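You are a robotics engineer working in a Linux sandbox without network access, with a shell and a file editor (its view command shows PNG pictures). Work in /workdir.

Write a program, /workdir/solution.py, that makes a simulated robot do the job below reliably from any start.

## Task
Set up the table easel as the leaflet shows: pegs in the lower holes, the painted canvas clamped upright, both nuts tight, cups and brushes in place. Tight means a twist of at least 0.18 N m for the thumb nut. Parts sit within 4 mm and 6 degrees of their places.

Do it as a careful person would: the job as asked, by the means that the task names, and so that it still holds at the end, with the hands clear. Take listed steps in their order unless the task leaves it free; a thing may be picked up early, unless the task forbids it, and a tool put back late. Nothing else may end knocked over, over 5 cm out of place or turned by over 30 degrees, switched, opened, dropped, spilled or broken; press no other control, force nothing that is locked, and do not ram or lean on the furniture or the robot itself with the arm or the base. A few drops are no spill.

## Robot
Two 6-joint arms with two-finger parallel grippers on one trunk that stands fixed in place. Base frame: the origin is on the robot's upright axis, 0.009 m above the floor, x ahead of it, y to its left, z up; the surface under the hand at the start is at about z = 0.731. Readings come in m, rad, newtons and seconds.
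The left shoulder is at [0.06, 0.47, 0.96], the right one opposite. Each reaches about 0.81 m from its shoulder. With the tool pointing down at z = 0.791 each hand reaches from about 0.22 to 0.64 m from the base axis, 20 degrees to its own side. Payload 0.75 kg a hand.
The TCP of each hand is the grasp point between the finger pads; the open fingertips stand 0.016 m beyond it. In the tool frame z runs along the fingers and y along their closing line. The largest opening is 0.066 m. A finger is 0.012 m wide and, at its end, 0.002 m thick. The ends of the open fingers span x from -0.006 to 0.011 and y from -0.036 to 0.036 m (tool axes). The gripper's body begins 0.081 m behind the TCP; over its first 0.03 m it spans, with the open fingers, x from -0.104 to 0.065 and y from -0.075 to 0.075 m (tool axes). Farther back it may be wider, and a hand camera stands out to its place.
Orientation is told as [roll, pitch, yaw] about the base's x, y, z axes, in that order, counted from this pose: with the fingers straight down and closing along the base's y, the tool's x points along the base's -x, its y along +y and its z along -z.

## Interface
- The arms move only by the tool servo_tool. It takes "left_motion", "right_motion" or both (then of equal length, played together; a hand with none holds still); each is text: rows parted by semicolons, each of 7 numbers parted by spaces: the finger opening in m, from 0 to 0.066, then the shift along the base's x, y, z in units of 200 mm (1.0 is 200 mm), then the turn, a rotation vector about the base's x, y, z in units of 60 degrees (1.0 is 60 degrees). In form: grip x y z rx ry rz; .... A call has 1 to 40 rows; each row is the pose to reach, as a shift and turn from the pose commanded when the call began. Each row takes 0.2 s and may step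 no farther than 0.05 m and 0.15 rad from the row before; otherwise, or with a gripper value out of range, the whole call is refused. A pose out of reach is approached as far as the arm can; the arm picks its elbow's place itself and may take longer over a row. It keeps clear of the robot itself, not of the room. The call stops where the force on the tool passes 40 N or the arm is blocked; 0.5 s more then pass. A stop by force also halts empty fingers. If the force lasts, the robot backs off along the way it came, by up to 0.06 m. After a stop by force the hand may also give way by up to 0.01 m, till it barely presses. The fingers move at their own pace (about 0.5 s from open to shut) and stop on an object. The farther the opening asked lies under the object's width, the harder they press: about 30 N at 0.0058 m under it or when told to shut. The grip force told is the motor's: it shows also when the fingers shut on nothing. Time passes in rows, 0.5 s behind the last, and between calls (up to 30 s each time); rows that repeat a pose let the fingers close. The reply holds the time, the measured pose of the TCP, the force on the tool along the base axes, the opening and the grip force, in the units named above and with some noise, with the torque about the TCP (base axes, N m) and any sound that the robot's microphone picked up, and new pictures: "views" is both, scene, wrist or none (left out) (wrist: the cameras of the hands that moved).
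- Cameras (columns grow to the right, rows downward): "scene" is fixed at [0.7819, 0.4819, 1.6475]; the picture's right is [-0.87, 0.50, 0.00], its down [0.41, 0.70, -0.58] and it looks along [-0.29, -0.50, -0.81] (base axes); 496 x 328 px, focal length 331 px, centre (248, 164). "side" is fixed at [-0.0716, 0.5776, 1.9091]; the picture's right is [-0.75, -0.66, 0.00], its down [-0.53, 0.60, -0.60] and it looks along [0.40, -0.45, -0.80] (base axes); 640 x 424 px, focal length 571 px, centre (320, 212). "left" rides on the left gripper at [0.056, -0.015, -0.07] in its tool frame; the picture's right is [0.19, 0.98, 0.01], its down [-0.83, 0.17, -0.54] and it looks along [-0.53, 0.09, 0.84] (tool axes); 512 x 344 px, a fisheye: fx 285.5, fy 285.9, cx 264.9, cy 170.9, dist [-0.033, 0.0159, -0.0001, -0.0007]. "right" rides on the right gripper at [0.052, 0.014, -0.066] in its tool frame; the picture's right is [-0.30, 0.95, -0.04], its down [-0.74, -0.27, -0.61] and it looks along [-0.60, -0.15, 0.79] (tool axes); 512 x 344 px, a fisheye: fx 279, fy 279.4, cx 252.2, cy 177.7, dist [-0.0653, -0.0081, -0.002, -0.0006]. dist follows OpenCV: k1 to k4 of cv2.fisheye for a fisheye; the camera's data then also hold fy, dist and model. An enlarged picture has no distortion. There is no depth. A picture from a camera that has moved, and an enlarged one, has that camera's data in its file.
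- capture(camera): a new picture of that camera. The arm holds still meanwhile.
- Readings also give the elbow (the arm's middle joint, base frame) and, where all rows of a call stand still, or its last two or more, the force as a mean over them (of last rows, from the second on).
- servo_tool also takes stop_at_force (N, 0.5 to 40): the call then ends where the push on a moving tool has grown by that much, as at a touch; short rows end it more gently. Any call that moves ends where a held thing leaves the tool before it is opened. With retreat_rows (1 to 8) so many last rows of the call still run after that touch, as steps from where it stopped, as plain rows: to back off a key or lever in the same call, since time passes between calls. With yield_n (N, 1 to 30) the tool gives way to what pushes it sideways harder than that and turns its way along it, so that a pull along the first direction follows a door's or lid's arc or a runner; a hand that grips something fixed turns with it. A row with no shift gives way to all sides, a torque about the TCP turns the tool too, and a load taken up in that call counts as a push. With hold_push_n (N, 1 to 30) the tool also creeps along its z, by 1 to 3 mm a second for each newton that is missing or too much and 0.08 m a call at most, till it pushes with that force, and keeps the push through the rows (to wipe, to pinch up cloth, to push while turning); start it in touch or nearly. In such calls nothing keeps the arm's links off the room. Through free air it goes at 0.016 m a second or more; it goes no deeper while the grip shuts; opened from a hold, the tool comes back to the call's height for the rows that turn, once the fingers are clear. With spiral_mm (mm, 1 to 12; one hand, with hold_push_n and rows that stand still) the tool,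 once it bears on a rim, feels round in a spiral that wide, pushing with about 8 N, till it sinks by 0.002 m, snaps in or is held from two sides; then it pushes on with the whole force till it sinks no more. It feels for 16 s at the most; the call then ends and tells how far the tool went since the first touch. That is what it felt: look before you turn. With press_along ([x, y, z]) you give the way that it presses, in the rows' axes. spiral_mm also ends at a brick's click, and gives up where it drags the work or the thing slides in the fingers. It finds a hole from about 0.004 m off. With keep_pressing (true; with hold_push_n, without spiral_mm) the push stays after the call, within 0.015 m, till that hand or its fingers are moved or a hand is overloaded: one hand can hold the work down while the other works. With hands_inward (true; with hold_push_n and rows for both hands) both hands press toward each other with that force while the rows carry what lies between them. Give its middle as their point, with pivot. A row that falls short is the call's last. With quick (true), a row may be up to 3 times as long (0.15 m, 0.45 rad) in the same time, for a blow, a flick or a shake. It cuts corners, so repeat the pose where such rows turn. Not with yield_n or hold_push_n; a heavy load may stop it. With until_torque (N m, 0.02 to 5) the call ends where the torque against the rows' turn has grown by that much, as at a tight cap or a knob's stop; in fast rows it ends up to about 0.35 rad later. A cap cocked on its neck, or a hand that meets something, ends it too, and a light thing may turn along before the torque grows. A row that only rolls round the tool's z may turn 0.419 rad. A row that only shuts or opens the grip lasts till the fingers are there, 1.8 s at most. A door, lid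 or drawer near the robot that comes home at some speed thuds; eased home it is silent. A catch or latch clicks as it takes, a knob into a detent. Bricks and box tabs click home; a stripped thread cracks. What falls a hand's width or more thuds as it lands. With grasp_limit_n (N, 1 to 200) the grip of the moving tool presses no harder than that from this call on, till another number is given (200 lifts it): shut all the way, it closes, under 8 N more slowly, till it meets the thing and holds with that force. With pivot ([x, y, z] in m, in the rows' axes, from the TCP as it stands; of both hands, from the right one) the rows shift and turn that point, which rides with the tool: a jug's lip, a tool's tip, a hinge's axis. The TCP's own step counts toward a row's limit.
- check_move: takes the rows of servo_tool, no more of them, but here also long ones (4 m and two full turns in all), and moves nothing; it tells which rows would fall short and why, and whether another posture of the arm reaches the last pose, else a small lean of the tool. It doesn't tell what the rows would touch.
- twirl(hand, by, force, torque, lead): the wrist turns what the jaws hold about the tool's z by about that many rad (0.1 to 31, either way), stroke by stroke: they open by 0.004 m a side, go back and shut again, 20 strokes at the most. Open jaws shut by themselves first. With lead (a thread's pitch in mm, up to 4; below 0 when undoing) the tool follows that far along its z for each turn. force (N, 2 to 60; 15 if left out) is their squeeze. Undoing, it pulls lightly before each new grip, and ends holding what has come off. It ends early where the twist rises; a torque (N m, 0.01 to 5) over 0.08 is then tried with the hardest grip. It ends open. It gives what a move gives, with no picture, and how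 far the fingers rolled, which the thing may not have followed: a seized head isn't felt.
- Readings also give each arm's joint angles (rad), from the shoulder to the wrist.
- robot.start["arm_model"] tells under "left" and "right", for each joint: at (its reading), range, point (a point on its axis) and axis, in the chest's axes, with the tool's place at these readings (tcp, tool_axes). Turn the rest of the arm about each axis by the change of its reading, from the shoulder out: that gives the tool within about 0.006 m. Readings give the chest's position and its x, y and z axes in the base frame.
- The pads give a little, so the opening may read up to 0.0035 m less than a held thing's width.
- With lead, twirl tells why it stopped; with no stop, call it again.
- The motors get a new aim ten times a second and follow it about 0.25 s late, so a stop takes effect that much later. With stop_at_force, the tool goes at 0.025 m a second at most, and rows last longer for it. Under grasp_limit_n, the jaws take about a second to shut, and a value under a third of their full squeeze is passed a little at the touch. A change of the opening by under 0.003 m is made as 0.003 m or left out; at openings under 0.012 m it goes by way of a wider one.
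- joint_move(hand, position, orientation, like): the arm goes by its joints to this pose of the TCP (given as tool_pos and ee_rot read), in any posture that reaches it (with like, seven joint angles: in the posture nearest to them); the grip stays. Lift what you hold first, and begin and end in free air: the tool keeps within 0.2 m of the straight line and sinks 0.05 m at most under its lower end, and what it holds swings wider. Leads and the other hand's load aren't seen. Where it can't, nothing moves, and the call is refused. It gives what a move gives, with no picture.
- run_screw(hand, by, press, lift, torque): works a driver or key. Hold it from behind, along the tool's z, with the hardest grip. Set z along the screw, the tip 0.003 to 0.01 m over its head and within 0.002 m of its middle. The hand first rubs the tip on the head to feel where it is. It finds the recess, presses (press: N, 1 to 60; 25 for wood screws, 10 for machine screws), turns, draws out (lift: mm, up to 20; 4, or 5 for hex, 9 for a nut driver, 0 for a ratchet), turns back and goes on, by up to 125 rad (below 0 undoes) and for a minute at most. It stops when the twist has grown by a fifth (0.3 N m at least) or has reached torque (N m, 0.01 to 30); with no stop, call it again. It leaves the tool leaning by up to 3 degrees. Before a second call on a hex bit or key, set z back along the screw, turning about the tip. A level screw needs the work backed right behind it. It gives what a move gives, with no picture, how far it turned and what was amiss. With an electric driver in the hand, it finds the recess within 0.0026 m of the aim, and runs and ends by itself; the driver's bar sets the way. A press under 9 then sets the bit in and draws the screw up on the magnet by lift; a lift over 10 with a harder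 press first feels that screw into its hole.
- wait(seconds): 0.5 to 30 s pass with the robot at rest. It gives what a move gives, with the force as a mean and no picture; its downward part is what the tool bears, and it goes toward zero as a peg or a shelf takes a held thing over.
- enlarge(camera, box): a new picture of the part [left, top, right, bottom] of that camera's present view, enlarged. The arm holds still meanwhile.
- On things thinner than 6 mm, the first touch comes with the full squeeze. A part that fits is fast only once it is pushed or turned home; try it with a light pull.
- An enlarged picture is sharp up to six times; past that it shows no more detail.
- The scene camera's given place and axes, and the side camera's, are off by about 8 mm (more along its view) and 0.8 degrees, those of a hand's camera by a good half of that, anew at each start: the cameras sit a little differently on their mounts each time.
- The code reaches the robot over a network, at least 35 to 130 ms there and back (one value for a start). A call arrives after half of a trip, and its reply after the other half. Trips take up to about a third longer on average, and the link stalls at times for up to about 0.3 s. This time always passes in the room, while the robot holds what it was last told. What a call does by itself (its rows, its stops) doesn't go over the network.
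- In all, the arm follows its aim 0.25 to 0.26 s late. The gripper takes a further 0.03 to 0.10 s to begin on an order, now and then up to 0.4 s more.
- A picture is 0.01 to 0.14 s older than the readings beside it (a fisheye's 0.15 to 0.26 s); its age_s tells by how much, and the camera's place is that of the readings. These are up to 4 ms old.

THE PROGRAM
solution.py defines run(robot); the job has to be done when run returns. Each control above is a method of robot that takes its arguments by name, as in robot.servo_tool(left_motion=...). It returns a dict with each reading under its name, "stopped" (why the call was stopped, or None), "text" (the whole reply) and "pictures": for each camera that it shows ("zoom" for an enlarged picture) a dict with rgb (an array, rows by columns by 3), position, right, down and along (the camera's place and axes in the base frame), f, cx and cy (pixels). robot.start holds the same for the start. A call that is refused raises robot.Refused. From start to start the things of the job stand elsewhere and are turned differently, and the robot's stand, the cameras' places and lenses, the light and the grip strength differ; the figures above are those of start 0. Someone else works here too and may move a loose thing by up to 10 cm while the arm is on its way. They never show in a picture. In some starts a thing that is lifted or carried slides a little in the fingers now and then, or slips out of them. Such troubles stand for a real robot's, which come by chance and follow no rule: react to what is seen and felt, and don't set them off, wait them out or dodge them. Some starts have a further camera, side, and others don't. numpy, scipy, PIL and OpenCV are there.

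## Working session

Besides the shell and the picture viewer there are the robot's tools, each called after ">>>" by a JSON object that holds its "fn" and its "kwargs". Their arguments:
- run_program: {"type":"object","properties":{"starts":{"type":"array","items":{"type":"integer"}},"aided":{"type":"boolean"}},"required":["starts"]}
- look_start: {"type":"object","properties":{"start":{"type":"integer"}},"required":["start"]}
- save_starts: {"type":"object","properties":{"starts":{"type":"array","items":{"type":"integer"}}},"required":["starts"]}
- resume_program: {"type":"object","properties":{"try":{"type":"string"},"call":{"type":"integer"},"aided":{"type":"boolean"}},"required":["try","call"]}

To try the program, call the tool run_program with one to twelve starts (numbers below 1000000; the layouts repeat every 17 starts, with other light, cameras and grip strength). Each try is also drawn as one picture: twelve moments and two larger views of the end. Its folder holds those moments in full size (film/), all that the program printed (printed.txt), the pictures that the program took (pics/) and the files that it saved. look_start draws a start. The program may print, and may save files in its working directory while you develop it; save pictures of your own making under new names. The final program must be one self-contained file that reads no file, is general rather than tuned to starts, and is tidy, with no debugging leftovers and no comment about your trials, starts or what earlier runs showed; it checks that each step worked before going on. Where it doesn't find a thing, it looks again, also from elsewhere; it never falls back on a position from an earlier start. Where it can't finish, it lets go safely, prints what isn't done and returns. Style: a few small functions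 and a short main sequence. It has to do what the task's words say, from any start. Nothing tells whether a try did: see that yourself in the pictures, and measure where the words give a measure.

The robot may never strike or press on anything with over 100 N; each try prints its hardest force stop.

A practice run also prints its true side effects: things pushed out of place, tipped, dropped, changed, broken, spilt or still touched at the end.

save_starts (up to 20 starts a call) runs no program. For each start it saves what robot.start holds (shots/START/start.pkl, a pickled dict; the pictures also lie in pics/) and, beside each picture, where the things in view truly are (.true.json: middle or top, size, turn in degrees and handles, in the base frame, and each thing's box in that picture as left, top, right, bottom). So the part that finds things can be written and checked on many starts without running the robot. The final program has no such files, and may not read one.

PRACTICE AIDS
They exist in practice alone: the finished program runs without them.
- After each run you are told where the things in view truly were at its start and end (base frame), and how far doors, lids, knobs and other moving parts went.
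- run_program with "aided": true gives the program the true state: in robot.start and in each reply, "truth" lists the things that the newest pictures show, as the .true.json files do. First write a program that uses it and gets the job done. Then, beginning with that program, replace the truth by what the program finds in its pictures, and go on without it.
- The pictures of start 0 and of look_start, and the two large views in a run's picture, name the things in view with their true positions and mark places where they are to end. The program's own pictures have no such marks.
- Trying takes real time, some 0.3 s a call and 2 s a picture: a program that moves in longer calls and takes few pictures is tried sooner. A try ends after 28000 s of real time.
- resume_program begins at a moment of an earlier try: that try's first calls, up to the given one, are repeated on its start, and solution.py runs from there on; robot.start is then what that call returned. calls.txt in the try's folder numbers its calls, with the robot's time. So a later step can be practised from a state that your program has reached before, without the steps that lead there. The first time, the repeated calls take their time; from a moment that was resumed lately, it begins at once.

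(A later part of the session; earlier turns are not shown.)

```bash
cd /workdir && cat src/e_plan.py src/ee_grips.py
```

```text
# ---------------------------------------------------------------- keeping clear

class Thing:
    """Something in the room. It goes along with its holder: a hand, or the part it is fitted to."""

    def __init__(self, name, shape, at):
        self.name, self.shape, self.holder, self.local = name, shape, None, at
        self.seat, self.fitted, self.failures = None, False, 0

    @property
    def pose(self):
        return self.holder.pose @ self.local if self.holder else self.local

    @pose.setter
    def pose(self, at):
        self.local = inverse(self.holder.pose) @ at if self.holder else at

    def pass_to(self, holder):
        at, self.holder = self.pose, holder
        self.pose = at

    def way_out(self):
        """The shift that lifts it clear of where it rests."""
        return carry(self.seat.pose, self.seat.hover) - self.pose[:3, 3] if self.seat else Z * 0.04

    def corners(self, margin=0.006):
        signs = np.array([(x, y, z) for x in (-1, 1) for y in (-1, 1) for z in (-1, 1)])
        points = np.vstack([carry(middle, signs * half) for middle, half in self.shape.boxes])
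        return carry(self.pose, np.where(signs < 0, points.min(0) - margin, points.max(0) + margin))


def beads(*strings):
    """Spheres (x, y, z, radius) strung between pairs of spheres given in mm."""
    spheres = []
    for first, last in strings:
        count = int(norm(np.subtract(last, first)[:3]) / (first[3] + last[3]) * 2.2) + 2
        spheres.append(np.linspace(first, last, count if first != last else 1))
    return np.vstack(spheres) * MM


FOREARM_BEADS = beads(((0, 0, 0, 45), (0, 0, 170, 30)))
FORK_BEADS = beads(((0, 0, -95, 42), (0, 0, -55, 46)), ((0, 0, 0, 40),) * 2)
WRIST_BEADS = beads(((0, 0, 28, 40), (0, 0, 55, 40)))
PALM_BEADS = beads(((-22, 0, -113, 23), (-2, 0, -113, 23)), ((-9, -67, -86, 14), (-9, 67, -86, 14)),
                   ((9, -67, -86, 14), (9, 67, -86, 14)), ((-30, 0, -93, 11),) * 2, ((22, -15, -94, 11), (22, 15, -94, 11)),
                   ((-73, -12, -121, 16), (-73, 12, -121, 16)), ((-96, -13, -110, 16), (-96, 13, -110, 16)))
FINGER_BEADS = beads(((-4, 1.5, 13.5, 2.8), (-16, 11, -28, 10)), ((7, 1.5, 13.5, 2.8), (16, 11, -28, 10)),
                     ((1.5, 1.5, 13.5, 2.8),) * 2, ((-16, 15, -42, 14), (18, 15, -42, 14)), ((-10, 16, -62, 15), (10, 16, -62, 15)))


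def hand_beads(arm, opening):
    finger = FINGER_BEADS + (0, opening / 2, 0, 0)
    camera = np.r_[arm.told_mount[:3, 3] - Z * 14 * MM, 13 * MM]
    return np.vstack([PALM_BEADS, camera, finger, finger * (1, -1, 1, 1)])


def shape_beads(shape):
    """Spheres that fill a shape."""
    spheres = []
    for middle, half in shape.boxes:
        radius = max(half.min(), 4 * MM)
        spans = [np.linspace(-1, 1, int(np.ceil(h / radius))) * max(h - radius, 0) for h in half]
        centres = carry(middle, np.stack(np.meshgrid(*spans), -1).reshape(-1, 3))
        spheres.append(np.c_[centres, np.full(len(centres), 1.3 * radius)])
    return np.vstack(spheres)


def placed(spheres, poses):
    centres = spheres[:, :3] @ np.swapaxes(poses[..., :3, :3], -1, -2) + poses[..., None, :3, 3]
    return np.concatenate([centres, np.broadcast_to(spheres[:, 3:], centres.shape[:-1] + (1,))], -1)


def arm_beads(arm, joints, hand):
    return np.concatenate([placed(spheres, poses) for spheres, poses in
                           zip((FOREARM_BEADS, FORK_BEADS, WRIST_BEADS, hand), links(joints, arm.shoulder))], -2)


class Obstacles:
    """Boxes and spheres to keep clear of."""

    def __init__(self, things, spheres=np.zeros((0, 4))):
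        boxes = [(thing.pose @ middle, half) for thing in things for middle, half in thing.shape.boxes]
        self.frames = np.array([inverse(middle)[:3] for middle, _ in boxes], np.float32)
        self.halves = np.array([half for _, half in boxes], np.float32)
        self.spheres = spheres

    def gap(self, spheres):
        """The least distance to any obstacle, for each set of spheres."""
        if spheres.size > 200000 and len(spheres) > 1:
            return np.concatenate([self.gap(some) for some in np.array_split(spheres, 2)])
        flat = spheres.reshape(-1, 4).astype(np.float32)
        centres, squares = flat[:, :3].T.copy(), np.ones(len(flat), np.float32)
        for frame, half in zip(self.frames, self.halves):
            beyond = np.maximum(abs(frame[:, :3] @ centres + frame[:, 3:]) - half[:, None], 0)
            squares = np.minimum(squares, (beyond * beyond).sum(0))
        nearest = np.sqrt(squares)
        if len(self.spheres):
            nearest = np.minimum(nearest, (cdist(flat[:, :3], self.spheres[:, :3]) - self.spheres[:, 3]).min(1))
        return (nearest - flat[:, 3]).reshape(spheres.shape[:-1]).min(-1)


def route(arm, goal, obstacles, hand, margin=0.02):
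    """A short list of joint values by which the arm gets to the goal without touching anything."""
    start, chance = arm.joints, np.random.default_rng(0)
    ends = np.array([start, goal])
    end_gaps, end_tools = obstacles.gap(arm_beads(arm, ends, hand)), arm.tool_at(ends)[:, :3, 3]

    def free(a, b):
        joints = np.linspace(a, b, int(abs(b - a).max() / 0.03) + 2)
        away = norm(arm.tool_at(joints)[:, None, :3, 3] - end_tools)
        needed = np.minimum(margin, (end_gaps - 0.002 + 0.12 * away).min(1))
        return (obstacles.gap(arm_beads(arm, joints, hand)) >= needed).all()

    if free(start, goal):
        return [goal]
    trees = [[start]], [[goal]]
    for attempt in range(1500):
        spread = 0.15 + attempt / 700
        guess = start + (goal - start) * chance.uniform(-0.1, 1.1) + spread * chance.normal(size=6) * (0.6, 0.6, 0.6, 1, 1, 1)
        guess = np.clip(guess - (0, 0.8 * spread, 0, 0, 0, 0), LOWEST, HIGHEST)
        grown = []
        for tree in trees:
            nearest = sorted(tree, key=lambda path: norm(path[-1] - guess))[0]
            path = next((p + [guess] for p in (tree[0], nearest) if free(p[-1], guess)), None)
            if path:
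                tree.append(path)
                grown.append(path)
        if len(grown) == 2:
            return grown[0][1:] + grown[1][-2::-1]
    return None


def facing(direction, hint):
    """Axes whose z is the direction and whose x is as near to the hint as it can be."""
    z = unit(direction)
    y = unit(np.cross(z, hint))
    return np.stack([np.cross(y, z), y, z], -1)


def sighting_pose(arm, eye, target, spin=0.0):
    """The tool's pose at which its camera stands at the eye and sees the target past the fingers."""
    tool = hinge(2, spin)
    tool[..., :3, :3] = facing(np.subtract(target, eye), (-1, 0, -0.2)) @ tool[..., :3, :3] @ FREE_SIGHT.T
    tool[..., :3, 3] = eye - tool[..., :3, :3] @ arm.mount[:3, 3]
    return tool


def box_around(view, points, least=90):
    """The square of a picture that holds these points."""
    pixels = np.clip(view.pixels(points), 0, view.size)
    side = np.clip(np.ptp(pixels, axis=0).max() + 12, least, view.size.min())
    corner = np.clip((pixels.min(0) + pixels.max(0) - side) / 2, 0, view.size - side)
    return np.r_[corner, corner + side]


# ---------------------------------------------------------------- choosing grips

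PAD = np.array([1.5, 0, 13]) * MM       # where the fingers bear on a thing, in the tool's frame
STAND_OFF = pose(-Z * 0.03)
ROOM, RELEASE = 0.013, 0.008            # how much wider than a thing the fingers open to take it, and to let it go


class Grip:
    """A way to hold a part: the tool's pose in the part's frame, the width held and how awkward it is."""

    def __init__(self, tool, width, cost):
        self.tool, self.width, self.cost = tool, width, cost
        self.opening = min(width + ROOM, WIDE_OPEN)


def pinches(point, across, width, cost=0.0, deep=0.0, slant_cost=0.0, step=12):
    """Grips from all round on one spot of a part (mm). Slant is the tool's angle to the part's z."""
    grips = []
    for slant in np.arange(-180, 180, step) * DEG:
        along = turn(across * slant) @ (-Z if across[2] == 0 else X)
        for side in (across, -across):
            axes = np.stack([np.cross(side, along), side, along], 1)
            tool = pose(np.array(point) * MM - axes @ (PAD - Z * deep * MM), axes)
            grips.append(Grip(tool, width * MM, cost + slant_cost * abs(slant)))
    return grips


def rail_grips(end, width, height):
    return [grip for x, cost in ((-end, 0.3), (-56, 0.3), (-30, 0.1), (0, 0), (30, 0.1), (56, 0.3), (end, 0.3))
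            for grip in pinches((x, 0, height), Y, width, cost)]


def brush_grips(height):
    return [grip for z in (35, height - 46, height - 21) for grip in pinches((0, 0, z), Y, 12, z / 150, 4)]


GRIPS = {
    "upright": [grip for z in (70, 115, 160) for across, width in ((X, 17.8), (Y, 13.8))
                for grip in pinches((0, 0, z), across, width, z / 150)],
    "cross rail": rail_grips(78, 28, 9),
    "ledge": rail_grips(78, 48, 9),
    "clamp": rail_grips(78, 44.8, 11),
    "head rail": rail_grips(70, 21.8, 8.7),
    "peg": [grip for z, cost in ((27, 0), (30, 0.4), (33, 1.2)) for grip in pinches((0, 0, z), Y, 14, cost, 2, 0.6, 6)],
    "canvas": [grip for x, z in ((-62, 88), (-36, 88), (0, 88), (36, 88), (62, 88), (-62, 50), (62, 50), (-62, 12), (62, 12))
               for grip in pinches((x, 0, z), Y, 12, abs(x) / 300, step=10)],
    "nut": [grip for z, cost in ((10, 0), (12, 0.7)) for grip in pinches((0, 0, z), Y, 26.2, cost, 0, 0.3, 6)],
    "cup": pinches((0, 0, 27), Y, 33.6, deep=3, slant_cost=0.3),
    "yellow brush": brush_grips(101),
    "green brush": brush_grips(111),
    "blue brush": brush_grips(121),
}
RAILS = ("cross rail", "ledge", "clamp", "head rail")
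SMALL = ("peg", "nut", "cup")           # too small to be passed from hand to hand
LOOKS_ALIKE = {"upright": 2, "cross rail": 2, "head rail": 2, "ledge": 1, "clamp": 1, "canvas": 1}


def spins(name):
    """The turns about a part's z that leave it as it was."""
    count = LOOKS_ALIKE.get(name, 24)
    return hinge(2, np.arange(count) * 2 * np.pi / count)


def padded(hand):
    """The hand with some room round it, the more the farther from the fingertips."""
    return hand + np.outer(np.clip(0.06 * (PAD[2] - hand[:, 2]), 0, 0.005), (0, 0, 0, 1))


@functools.cache
def usable_grips(arm, name):
    part = Obstacles([Thing(name, SHAPES[name], np.eye(4))])
    return [grip for grip in GRIPS[name] if part.gap(placed(padded(hand_beads(arm, grip.opening)), grip.tool)) > 2 * MM]


def strain(arm, tools, obstacles, opening):
    """How awkward each series of tool poses (last axis) is: infinite if out of reach or too near to something."""
    joints = arm.solve(tools)
    spare = leeway(joints).min(-1)
    fine = (spare > 0.03) & (abs(np.diff(joints, axis=-2)).max((-1, -2)) < 1.2)
    gap = obstacles.gap(arm_beads(arm, joints[fine], padded(hand_beads(arm, opening)))).min(-1, initial=1)
    costs = np.full(spare.shape, np.inf)
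    costs[fine] = np.where(gap > 1 * MM, 0.1 / (spare[fine] + 0.05) + 1 * MM / (abs(gap) + 1 * MM), np.inf)
    return costs


def best_poses(arm, grips, choices, extra, leave, room, obstacles):
    """For each grip the least cost of holding the part at one of its choices of pose, and that pose.

    leave holds the shifts by which the part comes or goes."""
    at = choices @ np.array([grip.tool for grip in grips])[:, None]
    series = np.stack([at @ STAND_OFF, at] + [pose(shift) @ at for shift in leave], 2)
    costs = strain(arm, series, obstacles, max(grip.width for grip in grips) + room) + extra
    best = costs.argmin(1)
    return costs.min(1), np.broadcast_to(choices, at.shape)[np.arange(len(grips)), best]


def pick_costs(arm, grips, part, obstacles):
    """A bar or plate that lies too far off may be taken askew: it comes round as the fingers close."""
    skews = [(0, 0)] + [(lean, 0) for lean in (-3, 3, -6, 6) if part.name in LOOKS_ALIKE]
    skews = np.array(skews + [(0, yaw) for yaw in (-10, 10, -19, 19, -28, 28) if part.name in RAILS]) * DEG
    choices = np.array([[nudged(at, np.r_[0, 0, 0, (at @ grip.tool)[:3, 0] * lean + Z * yaw], carry(at @ grip.tool, PAD))
                         for at in part.pose @ spins(part.name) for lean, yaw in skews] for grip in grips[:None if skews.any() else 1]])
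    outmost = np.array([[abs(carry(grip.tool, PAD)[0]) > 0.065] for grip in grips])
    extra = np.resize(abs(skews) @ (2, 1), choices.shape[1]) * (15 + 30 * outmost)
    return best_poses(arm, grips, choices, extra, [part.way_out()], ROOM, obstacles)


def place_costs(arm, grips, seat, obstacles):
    leave = [seat.pose[:3, :3] @ seat.hover * share for share in (0.5, 1)]
    choices = np.array([seat.pose @ pose(axes=turn(X * lean)) @ spin for spin in spins(seat.name) for lean in seat.leans])
    return best_poses(arm, grips, choices[None], np.resize(3 * np.abs(seat.leans), len(choices)), leave, RELEASE, obstacles)


def meetings(arms, grips, name, place):
    """The pairs of grips with which both hands can hold the part at a place: both indices, cost, the part's pose."""
    poses = np.tile(np.eye(4), (400, 1, 1))
    poses[:, :3, :3] = Rotation.random(len(poses), 0).as_matrix()
    poses[:, :3, 3] = place - poses[:, :3, :3] @ shape_beads(SHAPES[name])[:, :3].mean(0)
    costs, hands = [], []
    for arm, own in zip(arms, grips):
        tools = np.array([grip.tool for grip in own])
        joints = arm.solve(poses @ tools[:, None])
        spare = np.minimum(leeway(joints), 1.9 - abs(joints[..., 3]))
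        raised = (poses @ tools[:, None])[..., 2, 2] > 0.3
        costs.append(np.where((spare > 0.2) & ~raised, 0.1 / abs(spare), np.inf).astype(np.float32))
        hands.append([placed(np.vstack([padded(hand_beads(arm, grip.opening)), WRIST_BEADS - (0, 0, HAND, 0)]), grip.tool)
                      for grip in own])
    pairs, right_hands = [], np.array(hands[1])
    for i, left_hand in enumerate(hands[0]):
        both = costs[0][i] + costs[1]
        near = np.flatnonzero(np.isfinite(both.min(1)))
        pairs += [(i, len(hands[0]) + j, both[j].min() + 0.015 / gap, poses[both[j].argmin()])
                  for j, gap in zip(near, Obstacles([], left_hand).gap(right_hands[near])) if gap > 0.012]
    return pairs


class Plan:
    """For every grip of either hand, what it costs to get the part from there to its seat, and the next move.

    A move is a place, or the index of the other hand's grip, with the part's pose there."""

    def __init__(self, bench, part, seat):
        self.arms, self.obstacles = bench.arms, bench.round_about(part)
        self.grips = [list(usable_grips(arm, part.name)) for arm in self.arms]
        for arm, own in zip(self.arms, self.grips):
            if part.holder is arm:
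                own.append(Grip(inverse(part.local), float(arm.reading("width")), np.inf))
        self.holds = [(arm, grip) for arm, own in zip(self.arms, self.grips) for grip in own]
        self.awkward = np.array([grip.cost for _, grip in self.holds])
        if part.holder in self.arms:
            start = np.where(np.isinf(self.awkward), 0, np.inf)
        else:
            start, self.picks = self.for_all(pick_costs, part)
            start += self.awkward
        self.rest, self.moves = np.full(len(start), np.inf), {}
        self.add_place(seat, 0)
        onward = self.rest + self.awkward
        for stand in bench.stands(part):
            if (start + self.rest).min() > 2.5 + onward.min():
                self.add_place(stand, 2 + (self.for_all(pick_costs, stand)[0] + onward).min())
        if (start + self.rest).min() > 3.5 and part.name not in SMALL:
            self.add_handovers(part.name, np.array([0.3, 0, bench.floor + 0.38]))
        self.first = (start + self.rest).argmin()
        self.cost = (start + self.rest).min()

    def for_all(self, costs_of, thing):
        each = [costs_of(arm, own, thing, self.obstacles) for arm, own in zip(self.arms, self.grips)]
        return [np.concatenate(column) for column in zip(*each)]

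    def offer(self, hold, cost, move):
        if cost < self.rest[hold]:
            self.rest[hold], self.moves[hold] = cost, move

    def add_place(self, place, then):
        if np.isfinite(then):
            for hold, (cost, at) in enumerate(zip(*self.for_all(place_costs, place))):
                self.offer(hold, cost + then, (place, at))

    def add_handovers(self, name, where):
        pairs = meetings(self.arms, self.grips, name, where)
        for left, right, cost, at in pairs * 2:
            for giver, taker in ((left, right), (right, left)):
                self.offer(giver, 2 + cost + self.awkward[taker] + self.rest[taker], (taker, at))
```

```bash
cd /workdir && cat src/f_bench.py src/g_search.py
```

```text
# ---------------------------------------------------------------- the bench

class Trouble(Exception):
    """A step did not work out."""


TABLE_GUESS = 0.742
OVERVIEWS = [((0.36, 0.10, 0.42), (0.40, 0.0)), ((0.30, 0.08, 0.40), (0.33, -0.03)), ((0.38, 0.16, 0.40), (0.46, 0.03))]


def slab(low, high, at=np.eye(4)):
    return Thing("furniture", Shape().solid(np.divide(low, MM), np.divide(high, MM)), at)


def surroundings(mat):
    """What stands round the mat: the table, the wall, a cloth and the leaflet."""
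    return [slab((-0.21, -0.7, -0.3), (0.7, 0.9, -0.006), mat), slab((-0.8, -1, -0.3), (0.7, -0.65, 1), mat),
            slab((0.16, -0.7, -0.1), (0.45, -0.42, 0.1), mat),
            slab((0, -0.2, -0.1), (0.2, 0.27, 0.31), mat @ hinge(1, 25 * DEG, (0.185, 0, -0.006)))]


class Seat(Thing):
    """Where a part goes on the base. It comes down its own z by depth (mm); mark is what it has to meet."""

    def __init__(self, name, base, at, depth, mark=BASE, play=2.5, leans=(0,), aside=0, forces=(0, 10)):
        super().__init__(name, SHAPES[name], at)
        self.holder, self.depth, self.mark, self.play, self.leans = base, depth * MM, mark, play * MM, np.array(leans) * DEG
        self.mark_name, self.forces = "base" if mark is BASE else "upright", forces
        self.seat, self.hover = self, np.array([0, -aside, depth + 14]) * MM


def mm(x, y, z, axes=None):
    return pose(np.array([x, y, z]) * MM, axes)


def leaflet_steps(base):
    feet = [socket @ mm(0, 0, SOCKET_FLOOR) for socket in SOCKETS]
    middle = feet[0] @ mm(60, 0, 0)
    posts = [Shape().join(SHAPES["upright"], foot) for foot in feet]
    both = Shape().join(posts[0], np.eye(4)).join(posts[1], np.eye(4))
    peg = mm(0, 9, PEG_HOLES[0], turn(X * 90 * DEG))
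    return [*(Seat("upright", base, foot, 33.7, play=1.4, forces=(0, 10, 22)) for foot in feet),
            Seat("cross rail", base, middle @ mm(0, 0, 35.4), STUD_TIP - 35.4, both),
            *(Seat("peg", base, foot @ peg, 16, post, play=1.4, forces=(0,)) for foot, post in zip(feet, posts)),
            Seat("ledge", base, middle @ mm(0, -10, 65.5), STUD_TIP - 65.5, both),
            Seat("canvas", base, middle @ mm(0, -14, 78.5), 7, both, leans=(2, 6, 10), aside=10, forces=(0,)),
            Seat("clamp", base, middle @ mm(0, -6.5, 172.5), STUD_TIP - 172.5, both),
            Seat("head rail", base, middle @ mm(0, 0, SHOULDER), STUD_TIP - SHOULDER, both),
            *(Seat("nut", base, foot @ mm(0, 0, STUD_TIP - 4), 4, post, play=1.4, forces=(0,)) for foot, post in zip(feet, posts)),
            *(Seat("cup", base, mm(*place, PLATE - CUP_DEPTH), CUP_DEPTH, play=1.4) for place in CUP_PLACES),
            *(Seat(name, base, mm(*place, PLATE - BRUSH_DEPTH), BRUSH_DEPTH, play=1.4) for name, place in BRUSH_PLACES.items())]


class Bench:
    """Both arms and what is known of the things before them."""

    def __init__(self, robot):
        reply = dict(robot.start)
        self.arms = [Arm(robot, name, reply) for name in ("left", "right")]
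        self.floor = TABLE_GUESS
        self.unexplored = [slab((0.2, -1, 0), (1, 1, self.floor + 0.15)), slab((0.5, -1, 0), (1, 1, self.floor + 0.26)),
                           slab((0.15, -1, 0), (1, -0.56, 2))]
        self.furniture = [slab((-0.3, -0.7, 0), (0.175, 0.7, 0.838)), slab((-0.3, -0.7, 0), (0.13, 0.7, 1))]
        self.base, self.mat = Thing("base", BASE, np.eye(4)), None
        self.things, self.sightings, self.last_seen = [], [], {}
        self.chance = np.random.default_rng(0)

    def other(self, arm):
        return self.arms[arm is self.arms[0]]

    def arm_for(self, thing):
        """The arm on a thing's side, with the other one out of its way."""
        arm = self.arms[int(thing.pose[1, 3] < 0)]
        self.park(self.other(arm))
        return arm

    def loads(self, arm):
        return [thing for thing in self.things if thing.holder is arm]

    def lose(self, part):
        self.last_seen[part.name] = part.pose[:3, 3]
        self.things.remove(part)

    def hand(self, arm):
        """Spheres that fill the hand and what it holds."""
        loads = [placed(shape_beads(thing.shape), thing.local) for thing in self.loads(arm)]
        return np.vstack([hand_beads(arm, arm.opening)] + loads)

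    def body(self, arm):
        return arm_beads(arm, arm.joints, hand_beads(arm, arm.reading("width")))

    def obstacles(self, arm):
        things = [thing for thing in self.things if thing.holder is not arm]
        return Obstacles(things + self.furniture + self.unexplored, self.body(self.other(arm)))

    def round_about(self, part):
        return Obstacles([thing for thing in self.things if thing is not part] + self.furniture)

    def free_spots(self, part):
        """Places on the mat away from everything but the part, the roomiest first."""
        spots = carry(self.mat.pose, np.mgrid[-150:151:15, -375:376:15, 0:1].reshape(3, -1).T * MM)
        room = Obstacles([thing for thing in self.things if thing is not part]).gap(np.insert(spots + Z * 0.03, 3, 0, 1)[:, None])
        level = cdist(spots, carry(self.mat.pose, MAT.rows[MAT.rows[:, 2] > 0.01, :3])).min(1) > 0.03
        return spots[[k for k in np.argsort(-room) if level[k] and room[k] > 0.035]]

    def stands(self, part):
        """Places where a small part can be set down to be taken anew."""
        if part.name not in SMALL:
            return []
        holes = [Seat("peg", self.base, mm(*place, PLATE - BRUSH_DEPTH), BRUSH_DEPTH) for place in BRUSH_PLACES.values() if part.name == "peg"]
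        plate = [Seat(part.name, self.base, mm(x, y, PLATE), 0) for x in (0, -78, 90) for y in (-56, 56)]
        spots = self.free_spots(part)
        mat = [Seat(part.name, None, pose(spot), 0) for y in (0, -0.15, 0.15) for spot in spots[abs(spots[:, 1] - y) < 0.08][:1]]
        return holes + plate + mat

    def go(self, arm, joints):
        path = route(arm, joints, self.obstacles(arm), self.hand(arm))
        if path is None or not arm.travel(path):
            raise Trouble(f"the {arm.name} arm found no free way")

    def park(self, arm):
        joints = arm.solve(pose((0.27, 0.04 + 0.48 * arm.side, self.floor + 0.34), TOOL_DOWN))
        if abs(joints - arm.joints).max() > 0.3:
            self.go(arm, joints)

    def overview(self, arm):
        """Wide pictures of the middle of the table, from high up."""
        self.park(self.other(arm))
        views = []
        for eye, target in OVERVIEWS:
            mirror, up = np.array([1, arm.side, 1]), Z * self.floor
            self.go(arm, arm.solve(sighting_pose(arm, eye * mirror + up, np.r_[target, 0] * mirror + up)))
            views.append(arm.picture())
        return views

    def zoom(self, arm, points):
        arm.lens.pose = arm.pose @ arm.mount
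        view = arm.picture(box_around(arm.lens, points))
        for sphere in self.body(self.other(arm)):
            radius = 1.2 * view.focus[0] * sphere[3] / norm(sphere[:3] - view.pose[:3, 3])
            cv2.circle(view.free, np.clip(view.pixels(sphere[:3]), -9999, 9999).astype(int).tolist(), int(radius), 0, -1)
        if self.mat:
            self.balance(view)
        return view

    def balance(self, view):
        """Take the mat's colour, as this camera shows it, as the view's measure for colours."""
        places = carry(self.mat.pose, np.mgrid[-160:161:8, -390:391:8, 0:1].reshape(3, -1).T * MM)
        pixels = view.pixels(places[Obstacles(self.things).gap(np.insert(places, 3, 0, 1)[:, None]) > 0.015])
        pixels = pixels[view.shows(pixels)]
        if len(pixels) > 300:
            view.arm.casts.append(np.median(chroma(sample(view.blurred(1), pixels)), 0))
        view.cast = np.median(view.arm.casts or [view.cast], 0)

    def look(self, arm, points, subjects=(), earlier=(), steep=0.4):
        """An enlarged picture of some points, from a place with a free sight that differs from the earlier views'."""
        target, count = points.mean(0), 6000
        outward = unit(self.chance.normal(size=(count, 3)) + 2 * steep * Z)
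        far = 0.13 + 0.26 * self.chance.uniform(size=count) ** 2
        eyes = target + outward * (far[:, None] + 0.4 * norm(np.ptp(points, axis=0)))
        joints = arm.solve(sighting_pose(arm, eyes, target, self.chance.uniform(-np.pi, np.pi, count)))
        cost = norm((joints - arm.joints) * (1, 1, 1, 0.4, 0.5, 0.3)) + 25 * np.maximum(far - 0.2, 0)
        cost += 8 * np.maximum(steep - outward[:, 2], 0) / (1.4 - steep)
        for view in earlier:
            cost += 4 * (outward @ unit(view.pose[:3, 3] - target)) ** 4
        near = np.flatnonzero(leeway(joints) > 0.08)
        near = near[cost[near].argsort()]
        near = near[self.obstacles(arm).gap(arm_beads(arm, joints[near], self.hand(arm))) > 0.025][:120]
        if not len(near):
            raise Trouble(f"the {arm.name} camera has no place to look from")
        rays = points[:, None] + np.geomspace(0.06, 1, 16)[:, None] * (eyes[near, None, None] - points[:, None])
        covers = Obstacles([thing for thing in self.things if thing not in subjects] + self.furniture, self.body(self.other(arm)))
        hidden = (covers.gap(np.insert(rays, 3, 0, -1)) < 2 * MM).mean(1)
        self.go(arm, joints[near[(cost[near] + 6 * hidden).argmin()]])
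        return self.zoom(arm, points)

    def look_twice(self, arm, points, subjects):
        first = self.look(arm, points, subjects)
        return [first, self.look(arm, points, subjects, [first])]

    def refit(self, thing, views, spread, about=None, reach=5 * MM, tries=1):
        """Fit a thing anew in some views, with the other things as what may hide it; from other guesses if need be."""
        covers = [(other.shape, other.pose) for other in self.things
                  if other is not thing and norm(other.pose[:3, 3] - thing.pose[:3, 3]) < 0.3] + [(MAT, shifted(self.mat.pose, -Z * 2 * MM))]
        about = thing.pose if about is None else about
        fit_from = functools.partial(Fit, views, thing.shape, spread=spread, frame=about, covers=covers, slack=1)
        best = fit_from(thing.pose, reach=reach)
        for attempt in range(1, tries):
            if best.support > 0.76:
                break
            start, share = (thing.pose, 1) if attempt % 2 else (best.pose, 0.5)
            step = self.chance.normal(size=6) * spread * 1.5 * (self.chance.uniform(size=6) < share)
            guess = about @ nudged(np.eye(4), step) @ inverse(about) @ start
            fit = fit_from(fit_from(guess, reach=2 * reach).pose, reach=reach)
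            if fit.support > best.support + 0.04:
                best = fit
        return best

    def register(self, views, seat, part):
        """Shift the views' cameras so that each sees the seat's mark just where the model has it."""
        covers = [(thing.shape, thing.pose) for thing in self.things if thing is part or thing.name != seat.mark_name]
        for view in views:
            fit = Fit([view], seat.mark, self.base.pose, [0.002, 0.002, 0.0005] + [1e-4] * 3, view.pose, covers, 4 * MM)
            if fit.support > 0.4:
                view.pose = shifted(view.pose, self.base.pose[:3, 3] - fit.pose[:3, 3])
            trust = fit.knowledge[:3, :3] * (fit.support > 0.4) + np.eye(3) / (1.5 * MM) ** 2
            view.doubt = np.linalg.inv(trust) + np.eye(3) * (np.interp(fit.support, (0.4, 0.75), (1.2, 0.3)) * MM) ** 2

    def find_base(self, arm):
        """Make sure where the base stands now."""
        for attempt in range(3):
            view = self.look(arm, self.base.corners(0.02 + 0.04 * attempt) * (1, 1, 0) + Z * (self.floor + 0.03), [self.base])
            fit = self.refit(self.base, [view], ON_TABLE)
            if fit.support < 0.6:
                found = search_base(view, self.base.pose[:3, 3], 0.13, yaw_of(self.base.pose) + np.arange(-30, 31, 2) * DEG)
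                self.base.pose = flat_pose(*found.pose[:2, 3], self.base.pose[2, 3], yaw_of(found.pose))
                fit = self.refit(self.base, [view], ON_TABLE)
            if fit.support > 0.6:
                self.base.pose = fit.pose
                return
        raise Trouble("the base is not to be seen")

    def sight_base(self, view, span):
        """Fit the base in a view and keep the result for the calibration."""
        fit = search_base(view, self.base.pose[:3, 3], span, yaw_of(self.base.pose) + np.arange(-6, 7, 2) * DEG)
        if fit.support > 0.62 and fit.count > 330:
            self.sightings.append((view, inverse(view.pose) @ fit.pose, fit.knowledge))

    def calibrate(self):
        self.base.pose = calibrate(self.arms, self.sightings, self.base.pose)
        self.floor = self.base.pose[2, 3] - FEET * MM
        for view, _, _ in self.sightings:
            view.pose = view.arm.camera_for(view.told_joints)

    def varied_postures(self, arm, count):
        """Postures that differ as much as they can and all show the base."""
        chance, target = np.random.default_rng(1), carry(self.base.pose, (0, 0, 0.03))
        tools = [sighting_pose(arm, target + unit(chance.normal(size=3) * 0.8 + Z) * chance.uniform(0.28, 0.33),
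                               target + self.base.pose[:3, 0] * chance.uniform(-0.04, 0.04), chance.uniform(-np.pi, np.pi))
                 for _ in range(1500)]
        joints = arm.solve([tool for tool in tools if tool[2, 2] < -0.3])
        joints = joints[leeway(joints) > 0.1]
        joints = joints[self.obstacles(arm).gap(arm_beads(arm, joints, self.hand(arm))) > 0.04]
        chosen, weights = [arm.joints], (2, 2, 2, 1, 1.5, 0.5)
        for _ in range(count):
            chosen.append(joints[cdist(joints * weights, np.array(chosen) * weights).min(1).argmax()])
        return sorted(chosen[1:], key=lambda q: q[5])

    def survey(self):
        """Find the base, and calibrate the arms by looking at it from many sides."""
        views = self.overview(self.arms[0]) + self.overview(self.arms[1])
        fit = max((search_base(view, np.array([0.45, 0, self.floor]), 0.25, np.arange(0, 360, 3) * DEG)
                   for view in views[::2]), key=lambda fit: fit.support ** 2 * min(fit.count, 600))
        self.base.pose = fit.pose
        for view in views:
            self.sight_base(view, 0.06)
        self.calibrate()
        corners = np.array([(x, y, 0.02) for x in (-0.15, 0.15) for y in (-0.08, 0.08)])
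        for arm in self.arms[::-1]:
            self.park(self.other(arm))
            for joints in self.varied_postures(arm, 5):
                self.go(arm, joints)
                self.sight_base(self.zoom(arm, carry(self.base.pose, corners)), 0.03)
                self.calibrate()
        self.furnish([view for view, _, _ in self.sightings])

    def furnish(self, views):
        fit = search_mat(views, self.floor)
        if fit.support < 0.4:
            raise Trouble("the project board is not to be seen")
        self.mat, self.things = Thing("mat", MAT, fit.pose), [self.base]
        self.furniture = [self.mat] + self.furniture + surroundings(fit.pose)
        self.unexplored = [slab((-0.2, -0.6, 0), (0.4, 0.5, 0.125), fit.pose), slab((0.02, -0.2, 0), (0.4, 0.25, 0.24), fit.pose)]
        for view in views * 2:
            self.balance(view)

    def scan(self, places):
        """Overlapping pictures of the table round some places, from above."""
        views = []
        for place in sorted(places, key=lambda place: -place[1]):
            square = slab((-0.11, -0.11, 0), (0.11, 0.11, 0), pose((*place, self.floor + 0.02)))
            views.append(self.look(self.arm_for(square), square.corners(0), self.things + self.furniture, views[-1:], steep=0.93))
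        return views


# ---------------------------------------------------------------- finding the parts

SURE, LIKELY = 0.72, 0.58        # scores of a fit
TABLE_SPAN = (0.3, 0.56)


def colouring(views, shape, at):
    """From 0 to 1: whether the views show a shape's colour where it would be."""
    if shape.tint is None:
        return 1
    seen = []
    for view in views:
        pixels = view.pixels(carry(at, shape.spots))
        seen += list(likeness(chroma(sample(view.blurred(1), pixels[view.shows(pixels)])) - view.cast, shape.tint))
    return min(1.7 * sum(seen) / (len(seen) + 1), 1)


def lies(name):
    """The ways a part can rest on a level top, the usual one first."""
    rolls = {"upright": (0, 90), "canvas": (0, 90), "ledge": (0, 90, 180, 270), "clamp": (0, 90, 180, 270),
             "peg": (0, 105, 180), "nut": (0, 90, 180), "cup": (0, 90, 180)}.get(name, (0, 90))
    poses = [pose(axes=turn(X * roll * DEG)) for roll in rolls] + [hinge(1, np.pi / 2)] * (name == "upright")
    return [shifted(at, -Z * carry(at, SHAPES[name].rows[:, :3])[:, 2].min() * (at[2, 2] < 1)) for at in poses]


def best_views(views, thing, count=4):
    points = carry(thing.pose, thing.shape.rows[::5, :3])
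    detail = [view.shows(view.pixels(points)).mean() * view.focus[0] / norm(points[0] - view.pose[:3, 3]) for view in views]
    return [views[k] for k in np.argsort(detail)[-count:]]


def judge(bench, thing, views, tries):
    """Fit a thing to the views, and tell how well they bear it out."""
    tilt = 0.15 if thing.name in ("nut", "cup") else 0.04 if thing.name in RAILS or thing.pose[2, 2] < 0.9 else 0.015
    about = pose(carry(thing.pose, thing.shape.spots.mean(0)) if thing.shape.tint else thing.pose[:3, 3])
    fit = bench.refit(thing, views, [0.004, 0.004, 0.002, tilt, tilt, 0.03 if thing.name in RAILS + ("canvas",) else 0.15], about, tries=tries)
    thing.pose = fit.pose
    return fit.support * fit.count / (fit.count + 10) * (0.7 + 0.3 * colouring(views, thing.shape, fit.pose))


def likeliest(bench, grid, name, any_way=False):
    """The best match for a part among the free places of a grid: its score and the part."""
    found = []
    for floor in (bench.floor, bench.floor + (FEET + PLATE) * MM)[:1 + any_way]:
        places = np.insert(grid.places, [2, 2], [floor + 0.011, 0], 2)[..., None, :]
        free = Obstacles(bench.things + bench.furniture[1:]).gap(places) > 4 * MM
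        free &= Obstacles([bench.base] + bench.furniture).gap(places - (0, 0, 0.02, 0)) < 2 * MM
        for lie in lies(name)[:None if any_way else 1] * int(free.any()):
            lying = Shape().join(SHAPES[name], lie)
            period = 360 / len(spins(name)) if abs(lie[2, 2]) > 0.9 else 360
            scores, yaws = grid.match(lying, floor, np.arange(0, period, min(15, 0.3 / norm(lying.rows[:, :2]).max())) * DEG)
            for cell in grid.peaks(scores * free, 3 - any_way, 0.02):
                for spin in {"ledge": (0, 180), "clamp": (0, 180), "upright": (0, 45, 90, 135)}.get(name, (0,)):
                    thing = Thing(name, SHAPES[name], flat_pose(*grid.places[cell], floor, yaws[cell] + spin * DEG) @ lie)
                    found.append((judge(bench, thing, best_views(grid.views, thing), 1) + 0.3 * scores[cell], thing))
    thing = max(found, key=lambda entry: entry[0])[1]
    return judge(bench, thing, best_views(grid.views, thing), 16), thing


def turn_face_forward(canvas, views):
    """The painted face is the one that is not plain."""
    vote = 0
    for view in views:
        facing_side = unit(carry(inverse(canvas.pose), view.pose[:3, 3]))[1]
        face = np.mgrid[-66:67:4, 6:7, 20:93:4].reshape(3, -1).T * (1, np.sign(facing_side), 1) * MM
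        pixels = view.pixels(carry(canvas.pose, face))
        colours = chroma(sample(view.blurred(1), pixels[view.shows(pixels)]))
        if len(colours) and abs(facing_side) > 0.2:
            vote += facing_side * len(colours) * np.sign(np.median(norm(colours - np.median(colours, 0))) - 0.07)
    if vote > 0:
        canvas.pose = canvas.pose @ hinge(2, np.pi)


def search(bench, names, views, middle, span, any_way=False):
    """Add the named parts to the bench where the views show them; look closer where in doubt. Tells the rest."""
    grid, missing = Grid(views, middle[:2] - span, middle[:2] + span, 2 * MM), []
    for name in names:
        score, thing = likeliest(bench, grid, name, any_way)
        bench.things.append(thing)
        if 0.25 < score < SURE:
            score = judge(bench, thing, bench.look_twice(bench.arm_for(thing), thing.corners(0.015), [thing]), 16)
        if score < LIKELY:
            missing.append(bench.things.pop().name)
        elif name == "canvas":
            turn_face_forward(thing, views)
    return missing


def scan_table(bench):
    places = [carry(bench.mat.pose, (x, y, 0))[:2] for y in np.linspace(-0.42, 0.36, 6) for x in (-0.14, 0, 0.14)]
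    return bench.scan(places)


def peer_behind(bench):
    """Pictures of the table behind the canvas, which hides it from the front."""
    views = []
    for canvas in [thing for thing in bench.things if thing.name == "canvas" and not thing.holder]:
        for x in (-0.05, 0.05):
            patch = slab((-0.04, -0.04, 0), (0.04, 0.04, 0.02), shifted(canvas.pose @ pose(X * x), X * 0.05))
            views += bench.look_twice(bench.arm_for(patch), patch.corners(0), [])
    return views


def take_stock(bench, names):
    """Find the loose parts, the large ones first. Those that stay hidden are looked for again when they are needed."""
    names = sorted(names, key=lambda name: -sum(half.prod() for _, half in SHAPES[name].boxes))
    views = [view for view, _, _ in bench.sightings]
    for more_views in (scan_table, peer_behind, scan_table):
        if names:
            views += more_views(bench)
            names = search(bench, names, views, bench.mat.pose[:3, 3], TABLE_SPAN)
    bench.unexplored = []


def look_for(bench, name):
    """Search for a part round the place where it was seen last, then all over the table."""
    if name in bench.last_seen:
        middle = bench.last_seen.pop(name)
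        views = bench.scan([middle[:2] + step for step in search_pattern(0.08, 7)])
        if any(not search(bench, [name], views, middle, 0.24, any_way) for any_way in (False, True)):
            return
    views = scan_table(bench) + peer_behind(bench)
    if all(search(bench, [name], views, bench.mat.pose[:3, 3], TABLE_SPAN, any_way) for any_way in (False, True)):
        raise Trouble(f"the {name} is not to be found")


def locate(bench, part):
    """Make sure where a loose part lies."""
    for _ in range(2):
        known = part.pose
        if judge(bench, part, bench.look_twice(bench.arm_for(part), part.corners(0.012), [part]), 16) > LIKELY:
            return
        part.pose = known
    bench.lose(part)
    raise Trouble(f"the {part.name} has gone")
```

```bash
cd /workdir && cat src/h_skills.py src/i_nuts.py src/j_main.py
```

```text
# ---------------------------------------------------------------- handling

LOOSE = [0.005] * 3 + [0.05, 0.05, 0.15]
IN_HAND = [0.003, 0.001, 0.003, 0.003, 0.15, 0.003]
SHIFT_ONLY = [0.002] * 3 + [0.002] * 3
GRIP_FORCE = {"cup": 15, "canvas": 25}
EMPTY = 3 * MM                  # shut fingers that are nearer than this hold nothing


def round_point(centre, radius):
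    return centre + np.vstack([np.eye(3), -np.eye(3)]) * radius


def update(bench, part, views, spread, about=None, reach=5 * MM):
    fit = bench.refit(part, views, spread, about, reach, tries=20)
    if fit.support < 0.52:
        raise Trouble(f"the {part.name} is not where it should be")
    part.pose = fit.pose


def inspect(bench, arm, part):
    update(bench, part, bench.look_twice(arm, part.corners(0.012), [part]), LOOSE)


def holds(arm, width):
    return width - 0.005 < arm.reading("width") < width + 0.01


def take(bench, arm, part, grip, at):
    """Close the fingers on a part. at is the pose that it has in this grip."""
    turned = inverse(part.pose) @ at
    arm.opening = grip.opening
    if part.holder not in bench.arms:
        bench.park(bench.other(arm))
    bench.go(arm, arm.solve(at @ grip.tool @ STAND_OFF))
    update(bench, part, [bench.zoom(arm, part.corners(0.012))], SHIFT_ONLY)
    goal = part.pose @ turned @ grip.tool
    arm.slide(shifted(goal @ pose(-Z * 0.004), Z * MM))
    arm.settle(goal, goal[:3, 2], PAD, 0.8 * MM, tries=4)
    arm.grip(0, grasp_limit_n=GRIP_FORCE.get(part.name, 200))
    if not holds(arm, grip.width):
        let_go(arm, grip.opening)
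        raise Trouble(f"the fingers missed the {part.name}")
    giver, way_out = part.holder, part.way_out()
    part.holder, part.local, part.seat = arm, inverse(grip.tool), None
    if giver in bench.arms:
        let_go(giver)
        bench.park(giver)
    else:
        arm.slide(shifted(goal, way_out))
    check_hold(bench, arm, part)


def let_go(arm, opening=None):
    arm.relax()
    arm.grip(opening or min(float(arm.reading("width")) + RELEASE + 1 * MM, WIDE_OPEN))
    arm.slide(arm.pose @ STAND_OFF)


def check_hold(bench, arm, part):
    """See how the part sits in the fingers."""
    if arm.reading("width") < EMPTY:
        raise Trouble(f"the {part.name} has slipped from the fingers")
    fit = bench.refit(part, [arm.picture()], IN_HAND, arm.pose @ pose(PAD), 7 * MM)
    if fit.support > 0.6:
        part.pose = fit.pose


def line_up(bench, arm, part, seat, at):
    """Bring the part before its seat, and let the other hand's camera measure the one against the other."""
    other = bench.other(arm)
    at = inverse(bench.base.pose) @ at
    bench.find_base(other)
    at = bench.base.pose @ at
    bench.park(other)
    bench.go(arm, arm.solve(shifted(at, seat.pose[:3, :3] @ seat.hover) @ inverse(part.local)))
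    mouth = seat.pose @ pose(Z * (seat.depth + 0.008))
    points = np.vstack([round_point(carry(mouth, (x, 0, 0)), 0.028) for x in ((-0.06, 0.06) if part.name in RAILS + ("canvas",) else (0,))])
    views = bench.look_twice(other, points, [part] + [thing for thing in bench.things if thing.name == seat.mark_name])
    update(bench, part, views + [arm.picture()], IN_HAND, arm.pose @ pose(PAD))
    views.append(bench.zoom(arm, points))
    bench.register(views, seat, part)
    update(bench, part, views, SHIFT_ONLY, reach=3 * MM)
    bench.park(other)
    return at


class Descent:
    """A held part's way into its seat. Places are told in the seat's axes, from where the part is to end."""

    def __init__(self, arm, part, seat, at):
        self.arm, self.part, self.seat, self.at = arm, part, seat, at
        self.axes = seat.pose[:3, :3]

    @property
    def place(self):
        return (self.part.pose[:3, 3] - self.at[:3, 3]) @ self.axes

    @property
    def entered(self):
        return self.seat.depth - self.place[2]

    def tool(self, aside, height):
        return shifted(self.at, self.axes @ np.r_[aside, height]) @ inverse(self.part.local)

    def move(self, aside, height, force=0, step=0.004):
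        self.arm.bear(-self.axes[:, 2] * force, self.part.pose[:3, 3])
        self.arm.slide(self.tool(aside, height), step)
        return self.place[2]

    def poise(self, aside, height):
        self.move(aside, height + 4 * MM)
        self.arm.settle(self.tool(aside, height), -self.axes[:, 2], self.part.local[:3, 3], 0.45 * self.seat.play)

    def sink(self, aside, force=0):
        """Go down in stages for as long as the part follows. Tells whether it got to the bottom."""
        while self.place[2] > -1 * MM:
            before = self.place[2]
            stage = 0.016 if 0.02 < before < self.seat.depth - 0.03 else 0.007
            height = np.clip(before - stage, -4 * MM, self.seat.depth - 4 * MM)
            if before - self.move(aside, height, force) < 2 * MM or self.entered < 1.5 * MM:
                break
        return self.place[2] < min(3 * MM, 1.5 * MM + self.seat.depth / 4) or not self.seat.depth

    def run(self):
        """Where the part catches, lift it a little and try to one side."""
        height = self.seat.depth
        for aside in search_pattern(self.seat.play, 13):
            self.poise(aside, height + 3 * MM)
            for force in self.seat.forces:
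                if self.sink(aside, force):
                    return True
                if self.entered < 5 * MM:
                    break
            height = self.place[2]
        self.move((0, 0), self.seat.hover[2], step=0.01)
        return False


def search_pattern(step, count):
    """Places in a plane: the middle, then round it."""
    rings = [(0, 0)] + [(1, angle) for angle in (0, 180, 120, 300, 240, 60)] + [(1.75, angle) for angle in range(30, 360, 60)]
    return [step * radius * np.array([np.cos(angle * DEG), np.sin(angle * DEG)]) for radius, angle in rings[:count]]


def lower(arm, part, seat, at):
    """Lead the part down into its seat."""
    if not Descent(arm, part, seat, at).run():
        raise Trouble(f"the {part.name} sticks")


def set_down(bench, arm, part, seat, at):
    if seat.depth:
        at = line_up(bench, arm, part, seat, at)
    else:
        bench.go(arm, arm.solve(shifted(at, seat.hover) @ inverse(part.local)))
        check_hold(bench, arm, part)
    lower(arm, part, seat, at)
    part.holder, part.local, part.seat = seat.holder, seat.local, seat
    let_go(arm)


def misplacement(bench, arm, part, seat):
    """How far the part is seen to lie from its seat, in the seat's axes."""
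    for enough in (0.66, 0.58, 0.5):
        views = bench.look_twice(arm, part.corners(0.018), [part])
        bench.register(views, seat, part)
        fit = bench.refit(part, views, LOOSE, tries=16)
        if fit.support > enough:
            part.pose = fit.pose
            return carry(inverse(seat.pose), fit.pose[:3, 3])
        bench.find_base(arm)
    bench.lose(part)
    raise Trouble(f"the {part.name} has not stayed in its place")


def confirm(bench, arm, part, seat):
    """See that the part is in its seat. If it seems not to be, the base may have shifted."""
    limits = np.array([3 if part.name == "canvas" else 4.5, 4.5, 3.5]) * MM
    for last in (False, True):
        if (abs(misplacement(bench, arm, part, seat)) < limits).all() and part.pose[:3, 2] @ seat.pose[:3, 2] > np.cos(6 * DEG):
            part.local, part.fitted = seat.local, True
            return
        seen = part.pose
        bench.find_base(arm)
        part.pose = seen if last else seat.pose
    raise Trouble(f"the {part.name} does not sit right")


def lay_down(bench, arm, part):
    """Put a held part on a free spot of the mat, standing as usual if the hand can do that."""
    obstacles, above = bench.round_about(part), pose(Z * 0.04)
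    turns = hinge(2, np.arange(24) * 15 * DEG)
    choices = np.vstack([pose(spot) @ turns @ lie for lie in lies(part.name) for spot in bench.free_spots(part)[::4]])
    choices = choices[obstacles.gap(placed(shape_beads(part.shape), pose(Z * 0.016) @ choices)) > 8 * MM]
    tools = choices @ inverse(part.local)
    costs = strain(arm, np.stack([above @ tools, tools, tools @ STAND_OFF], 1), obstacles, arm.reading("width") + ROOM)
    if not (costs < 1.2).any():
        raise Trouble(f"there is no room to lay the {part.name} down")
    tool = tools[np.argmax(costs < 1.2)]
    bench.go(arm, arm.solve(above @ tool))
    arm.slide(shifted(tool, Z * 8 * MM))
    arm.slide(shifted(tool, -Z * MM), 0.003)
    part.pass_to(None)
    let_go(arm)


def make_room(bench, part):
    """Move aside the loose thing that stands most in the way of a hand that reaches for the part."""
    def gap(thing):
        return Obstacles([thing]).gap(np.r_[part.pose[:3, 3] + Z * 0.08, 0][None])

    loose = [thing for thing in bench.things if not thing.holder and thing not in (part, bench.base) and gap(thing) < 0.09]
    for thing in sorted(loose, key=gap):
        for arm in bench.arms:
            grips = usable_grips(arm, thing.name)
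            costs, poses = pick_costs(arm, grips, thing, bench.round_about(thing))
            best = np.argmin(costs + [grip.cost for grip in grips])
            if np.isfinite(costs[best]):
                turned = inverse(thing.pose) @ poses[best]
                locate(bench, thing)
                take(bench, arm, thing, grips[best], thing.pose @ turned)
                return lay_down(bench, arm, thing)
    raise Trouble(f"no hand can get the {part.name} to its place")


def recover(bench):
    """After a mishap, take note of what the hands have lost."""
    for arm in bench.arms:
        if arm.reading("width") < EMPTY:
            for part in bench.loads(arm):
                bench.lose(part)
            arm.opening = WIDE_OPEN / 2


def fetch(bench, part, seat):
    """Take the part, and pass it on or set it down and take it anew, till a hand holds it fit for its seat."""
    for _ in range(9):
        if part.holder not in bench.arms:
            locate(bench, part)
        plan = Plan(bench, part, seat)
        arm, grip = plan.holds[plan.first]
        goal, at = plan.moves.get(plan.first, (None, None))
        if np.isinf(plan.cost) and part.holder in bench.arms:
            lay_down(bench, part.holder, part)
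        elif np.isinf(plan.cost):
            make_room(bench, part)
        elif part.holder is not arm:
            take(bench, arm, part, grip, plan.picks[plan.first])
        elif goal is seat:
            return arm, at
        elif isinstance(goal, Seat):
            set_down(bench, arm, part, goal, at)
        else:
            taker, grip = plan.holds[goal]
            bench.park(taker)
            bench.go(arm, arm.solve(at @ inverse(part.local)))
            inspect(bench, taker, part)
            take(bench, taker, part, grip, part.pose)
    raise Trouble(f"the {part.name} won't sit right in the hand")


# ---------------------------------------------------------------- turning the nuts

THREAD = 5.5 * MM               # a nut's way from where it is set on to the head rail
SEATED, TIGHT, TOO_TIGHT = 0.12, 0.27, 0.5      # growth of the twist in a stroke; the grip itself may add 0.09


def best_stroke(bench, nut, home):
    """The arm, and the tool's poses in the nut's frame, for a long clockwise stroke at a small slant."""
    obstacles, options = bench.round_about(nut), []
    for arm in bench.arms:
        for grip in usable_grips(arm, "nut"):
            tools = hinge(2, -np.arange(48) * 15 * DEG) @ shifted(grip.tool, grip.tool[:3, 2] * (5, 5, 0) * MM)
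            costs = strain(arm, home @ np.stack([tools, np.roll(tools, -1, 0)], 1)[:24], obstacles, grip.opening)
            for first, count in np.ndindex(24, 12):
                worst = np.roll(costs, -first)[:count].max(initial=0)
                options.append((10 * grip.cost + worst + 12 / (count + 0.1), arm, tools[first:first + count + 1]))
    _, arm, tools = min(options, key=lambda option: option[0])
    if len(tools) < 4:
        raise Trouble("no hand can turn the nut")
    return arm, tools


class Winder:
    """A hand that turns a nut stroke by stroke, swinging round the nut's axis."""

    def __init__(self, bench, nut, home):
        self.arm, tools = best_stroke(bench, nut, home)
        self.tool, self.span = tools[0], 15 * (len(tools) - 1)
        self.angle, self.home = self.span / 2, home
        self.arm.opening = 0.038
        bench.park(bench.other(self.arm))
        bench.go(self.arm, self.arm.solve(self.tool_at(self.angle, 0.03)))
        update(bench, nut, [bench.zoom(self.arm, nut.corners(0.012))], LOOSE)
        self.home = home @ pose(carry(inverse(home), nut.pose[:3, 3]) * (1, 1, 0))
        self.arm.slide(self.tool_at(self.angle, 4 * MM))
        self.arm.settle(self.tool_at(self.angle), -home[:3, 2], PAD, 0.8 * MM, tries=4)

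    def tool_at(self, angle, height=0):
        return self.home @ hinge(2, -angle * DEG, Z * height) @ self.tool

    def swing(self, angle, pace, **options):
        """Tells whether the hand got to the angle."""
        angles = np.linspace(self.angle, angle, int(abs(angle - self.angle) / pace) + 2)[1:]
        before, ended = self.arm.joints, self.arm.follow(self.arm.solve(self.tool_at(angles)), 0.033, 40, **options)
        self.angle = angle - twist_to(self.tool_at(angle), self.arm.pose)[3:] @ self.home[:3, 2] / DEG
        if ended and self.arm.opening:
            self.arm.learn(before)
        return ended

    def stroke(self, twist, length=36, pace=2):
        """Grip, turn by length in steps of pace (degrees) and open. Tells whether the twist grew by that much."""
        self.swing((self.span - length) / 2, 7)
        self.arm.grip(0, grasp_limit_n=200)
        gripped = holds(self.arm, 0.026)
        resisted = gripped and not self.swing((self.span + length) / 2, pace, until_torque=twist)
        self.arm.grip(0.038)
        if not gripped:
            raise Trouble("the fingers missed the nut")
        return resisted

    def wind(self):
        """Run the nut down, then turn on till the fingers slip. Tells whether it is tight."""
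        if not any(self.stroke(SEATED, self.span, 6) and self.stroke(SEATED) for _ in range(3600 // self.span)):
            return False
        for _ in range(2):
            self.stroke(TOO_TIGHT)
        return any(self.stroke(TIGHT) for _ in range(3))

    def leave(self):
        self.arm.slide(self.tool_at(self.angle, 0.03))


def tighten(bench, nut, seat):
    for _ in range(4):
        winder = Winder(bench, nut, seat.pose @ pose(-Z * THREAD))
        try:
            tight = winder.wind()
        finally:
            winder.leave()
        bench.find_base(winder.arm)
        nut.pose = winder.home if tight else nut.pose
        if abs(misplacement(bench, winder.arm, nut, seat)[2] + THREAD) < 2.5 * MM and tight:
            return
    raise Trouble("the nut is not tight")


# ---------------------------------------------------------------- the job

def loose_part(bench, seat):
    """A part for the seat: the one in hand, else the nearest. If none is known, it is searched for."""
    if all(thing.fitted for thing in bench.things if thing.name == seat.name):
        look_for(bench, seat.name)
    return min((thing for thing in bench.things if thing.name == seat.name and not thing.fitted),
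               key=lambda part: part.failures - 9 * bool(part.holder) + norm(part.pose[:3, 3] - seat.pose[:3, 3]))


def install(bench, seat, tries=6):
    """Get a part into its seat and see that it is there."""
    for left in range(tries)[::-1]:
        part = loose_part(bench, seat)
        try:
            arm, at = fetch(bench, part, seat)
            set_down(bench, arm, part, seat, at)
            confirm(bench, arm, part, seat)
            return part
        except Trouble:
            part.failures += 1
            if not left:
                raise
            recover(bench)


def withdraw(bench):
    """Lay down what the hands still hold, and take them out of the way."""
    for arm in bench.arms:
        with contextlib.suppress(Trouble, arm.robot.Refused):
            for part in bench.loads(arm):
                lay_down(bench, arm, part)
            bench.park(arm)


def run(robot):
    bench = Bench(robot)
    steps = leaflet_steps(bench.base)
    try:
        bench.survey()
        take_stock(bench, [seat.name for seat in steps])
        while steps:
            part = install(bench, steps[0])
            if part.name == "nut":
                tighten(bench, part, steps[0])
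            steps.pop(0)
    except (Trouble, robot.Refused) as trouble:
        print(f"Stopped: {trouble}. Not done: {', '.join(seat.name for seat in steps)}.")
    withdraw(bench)
```

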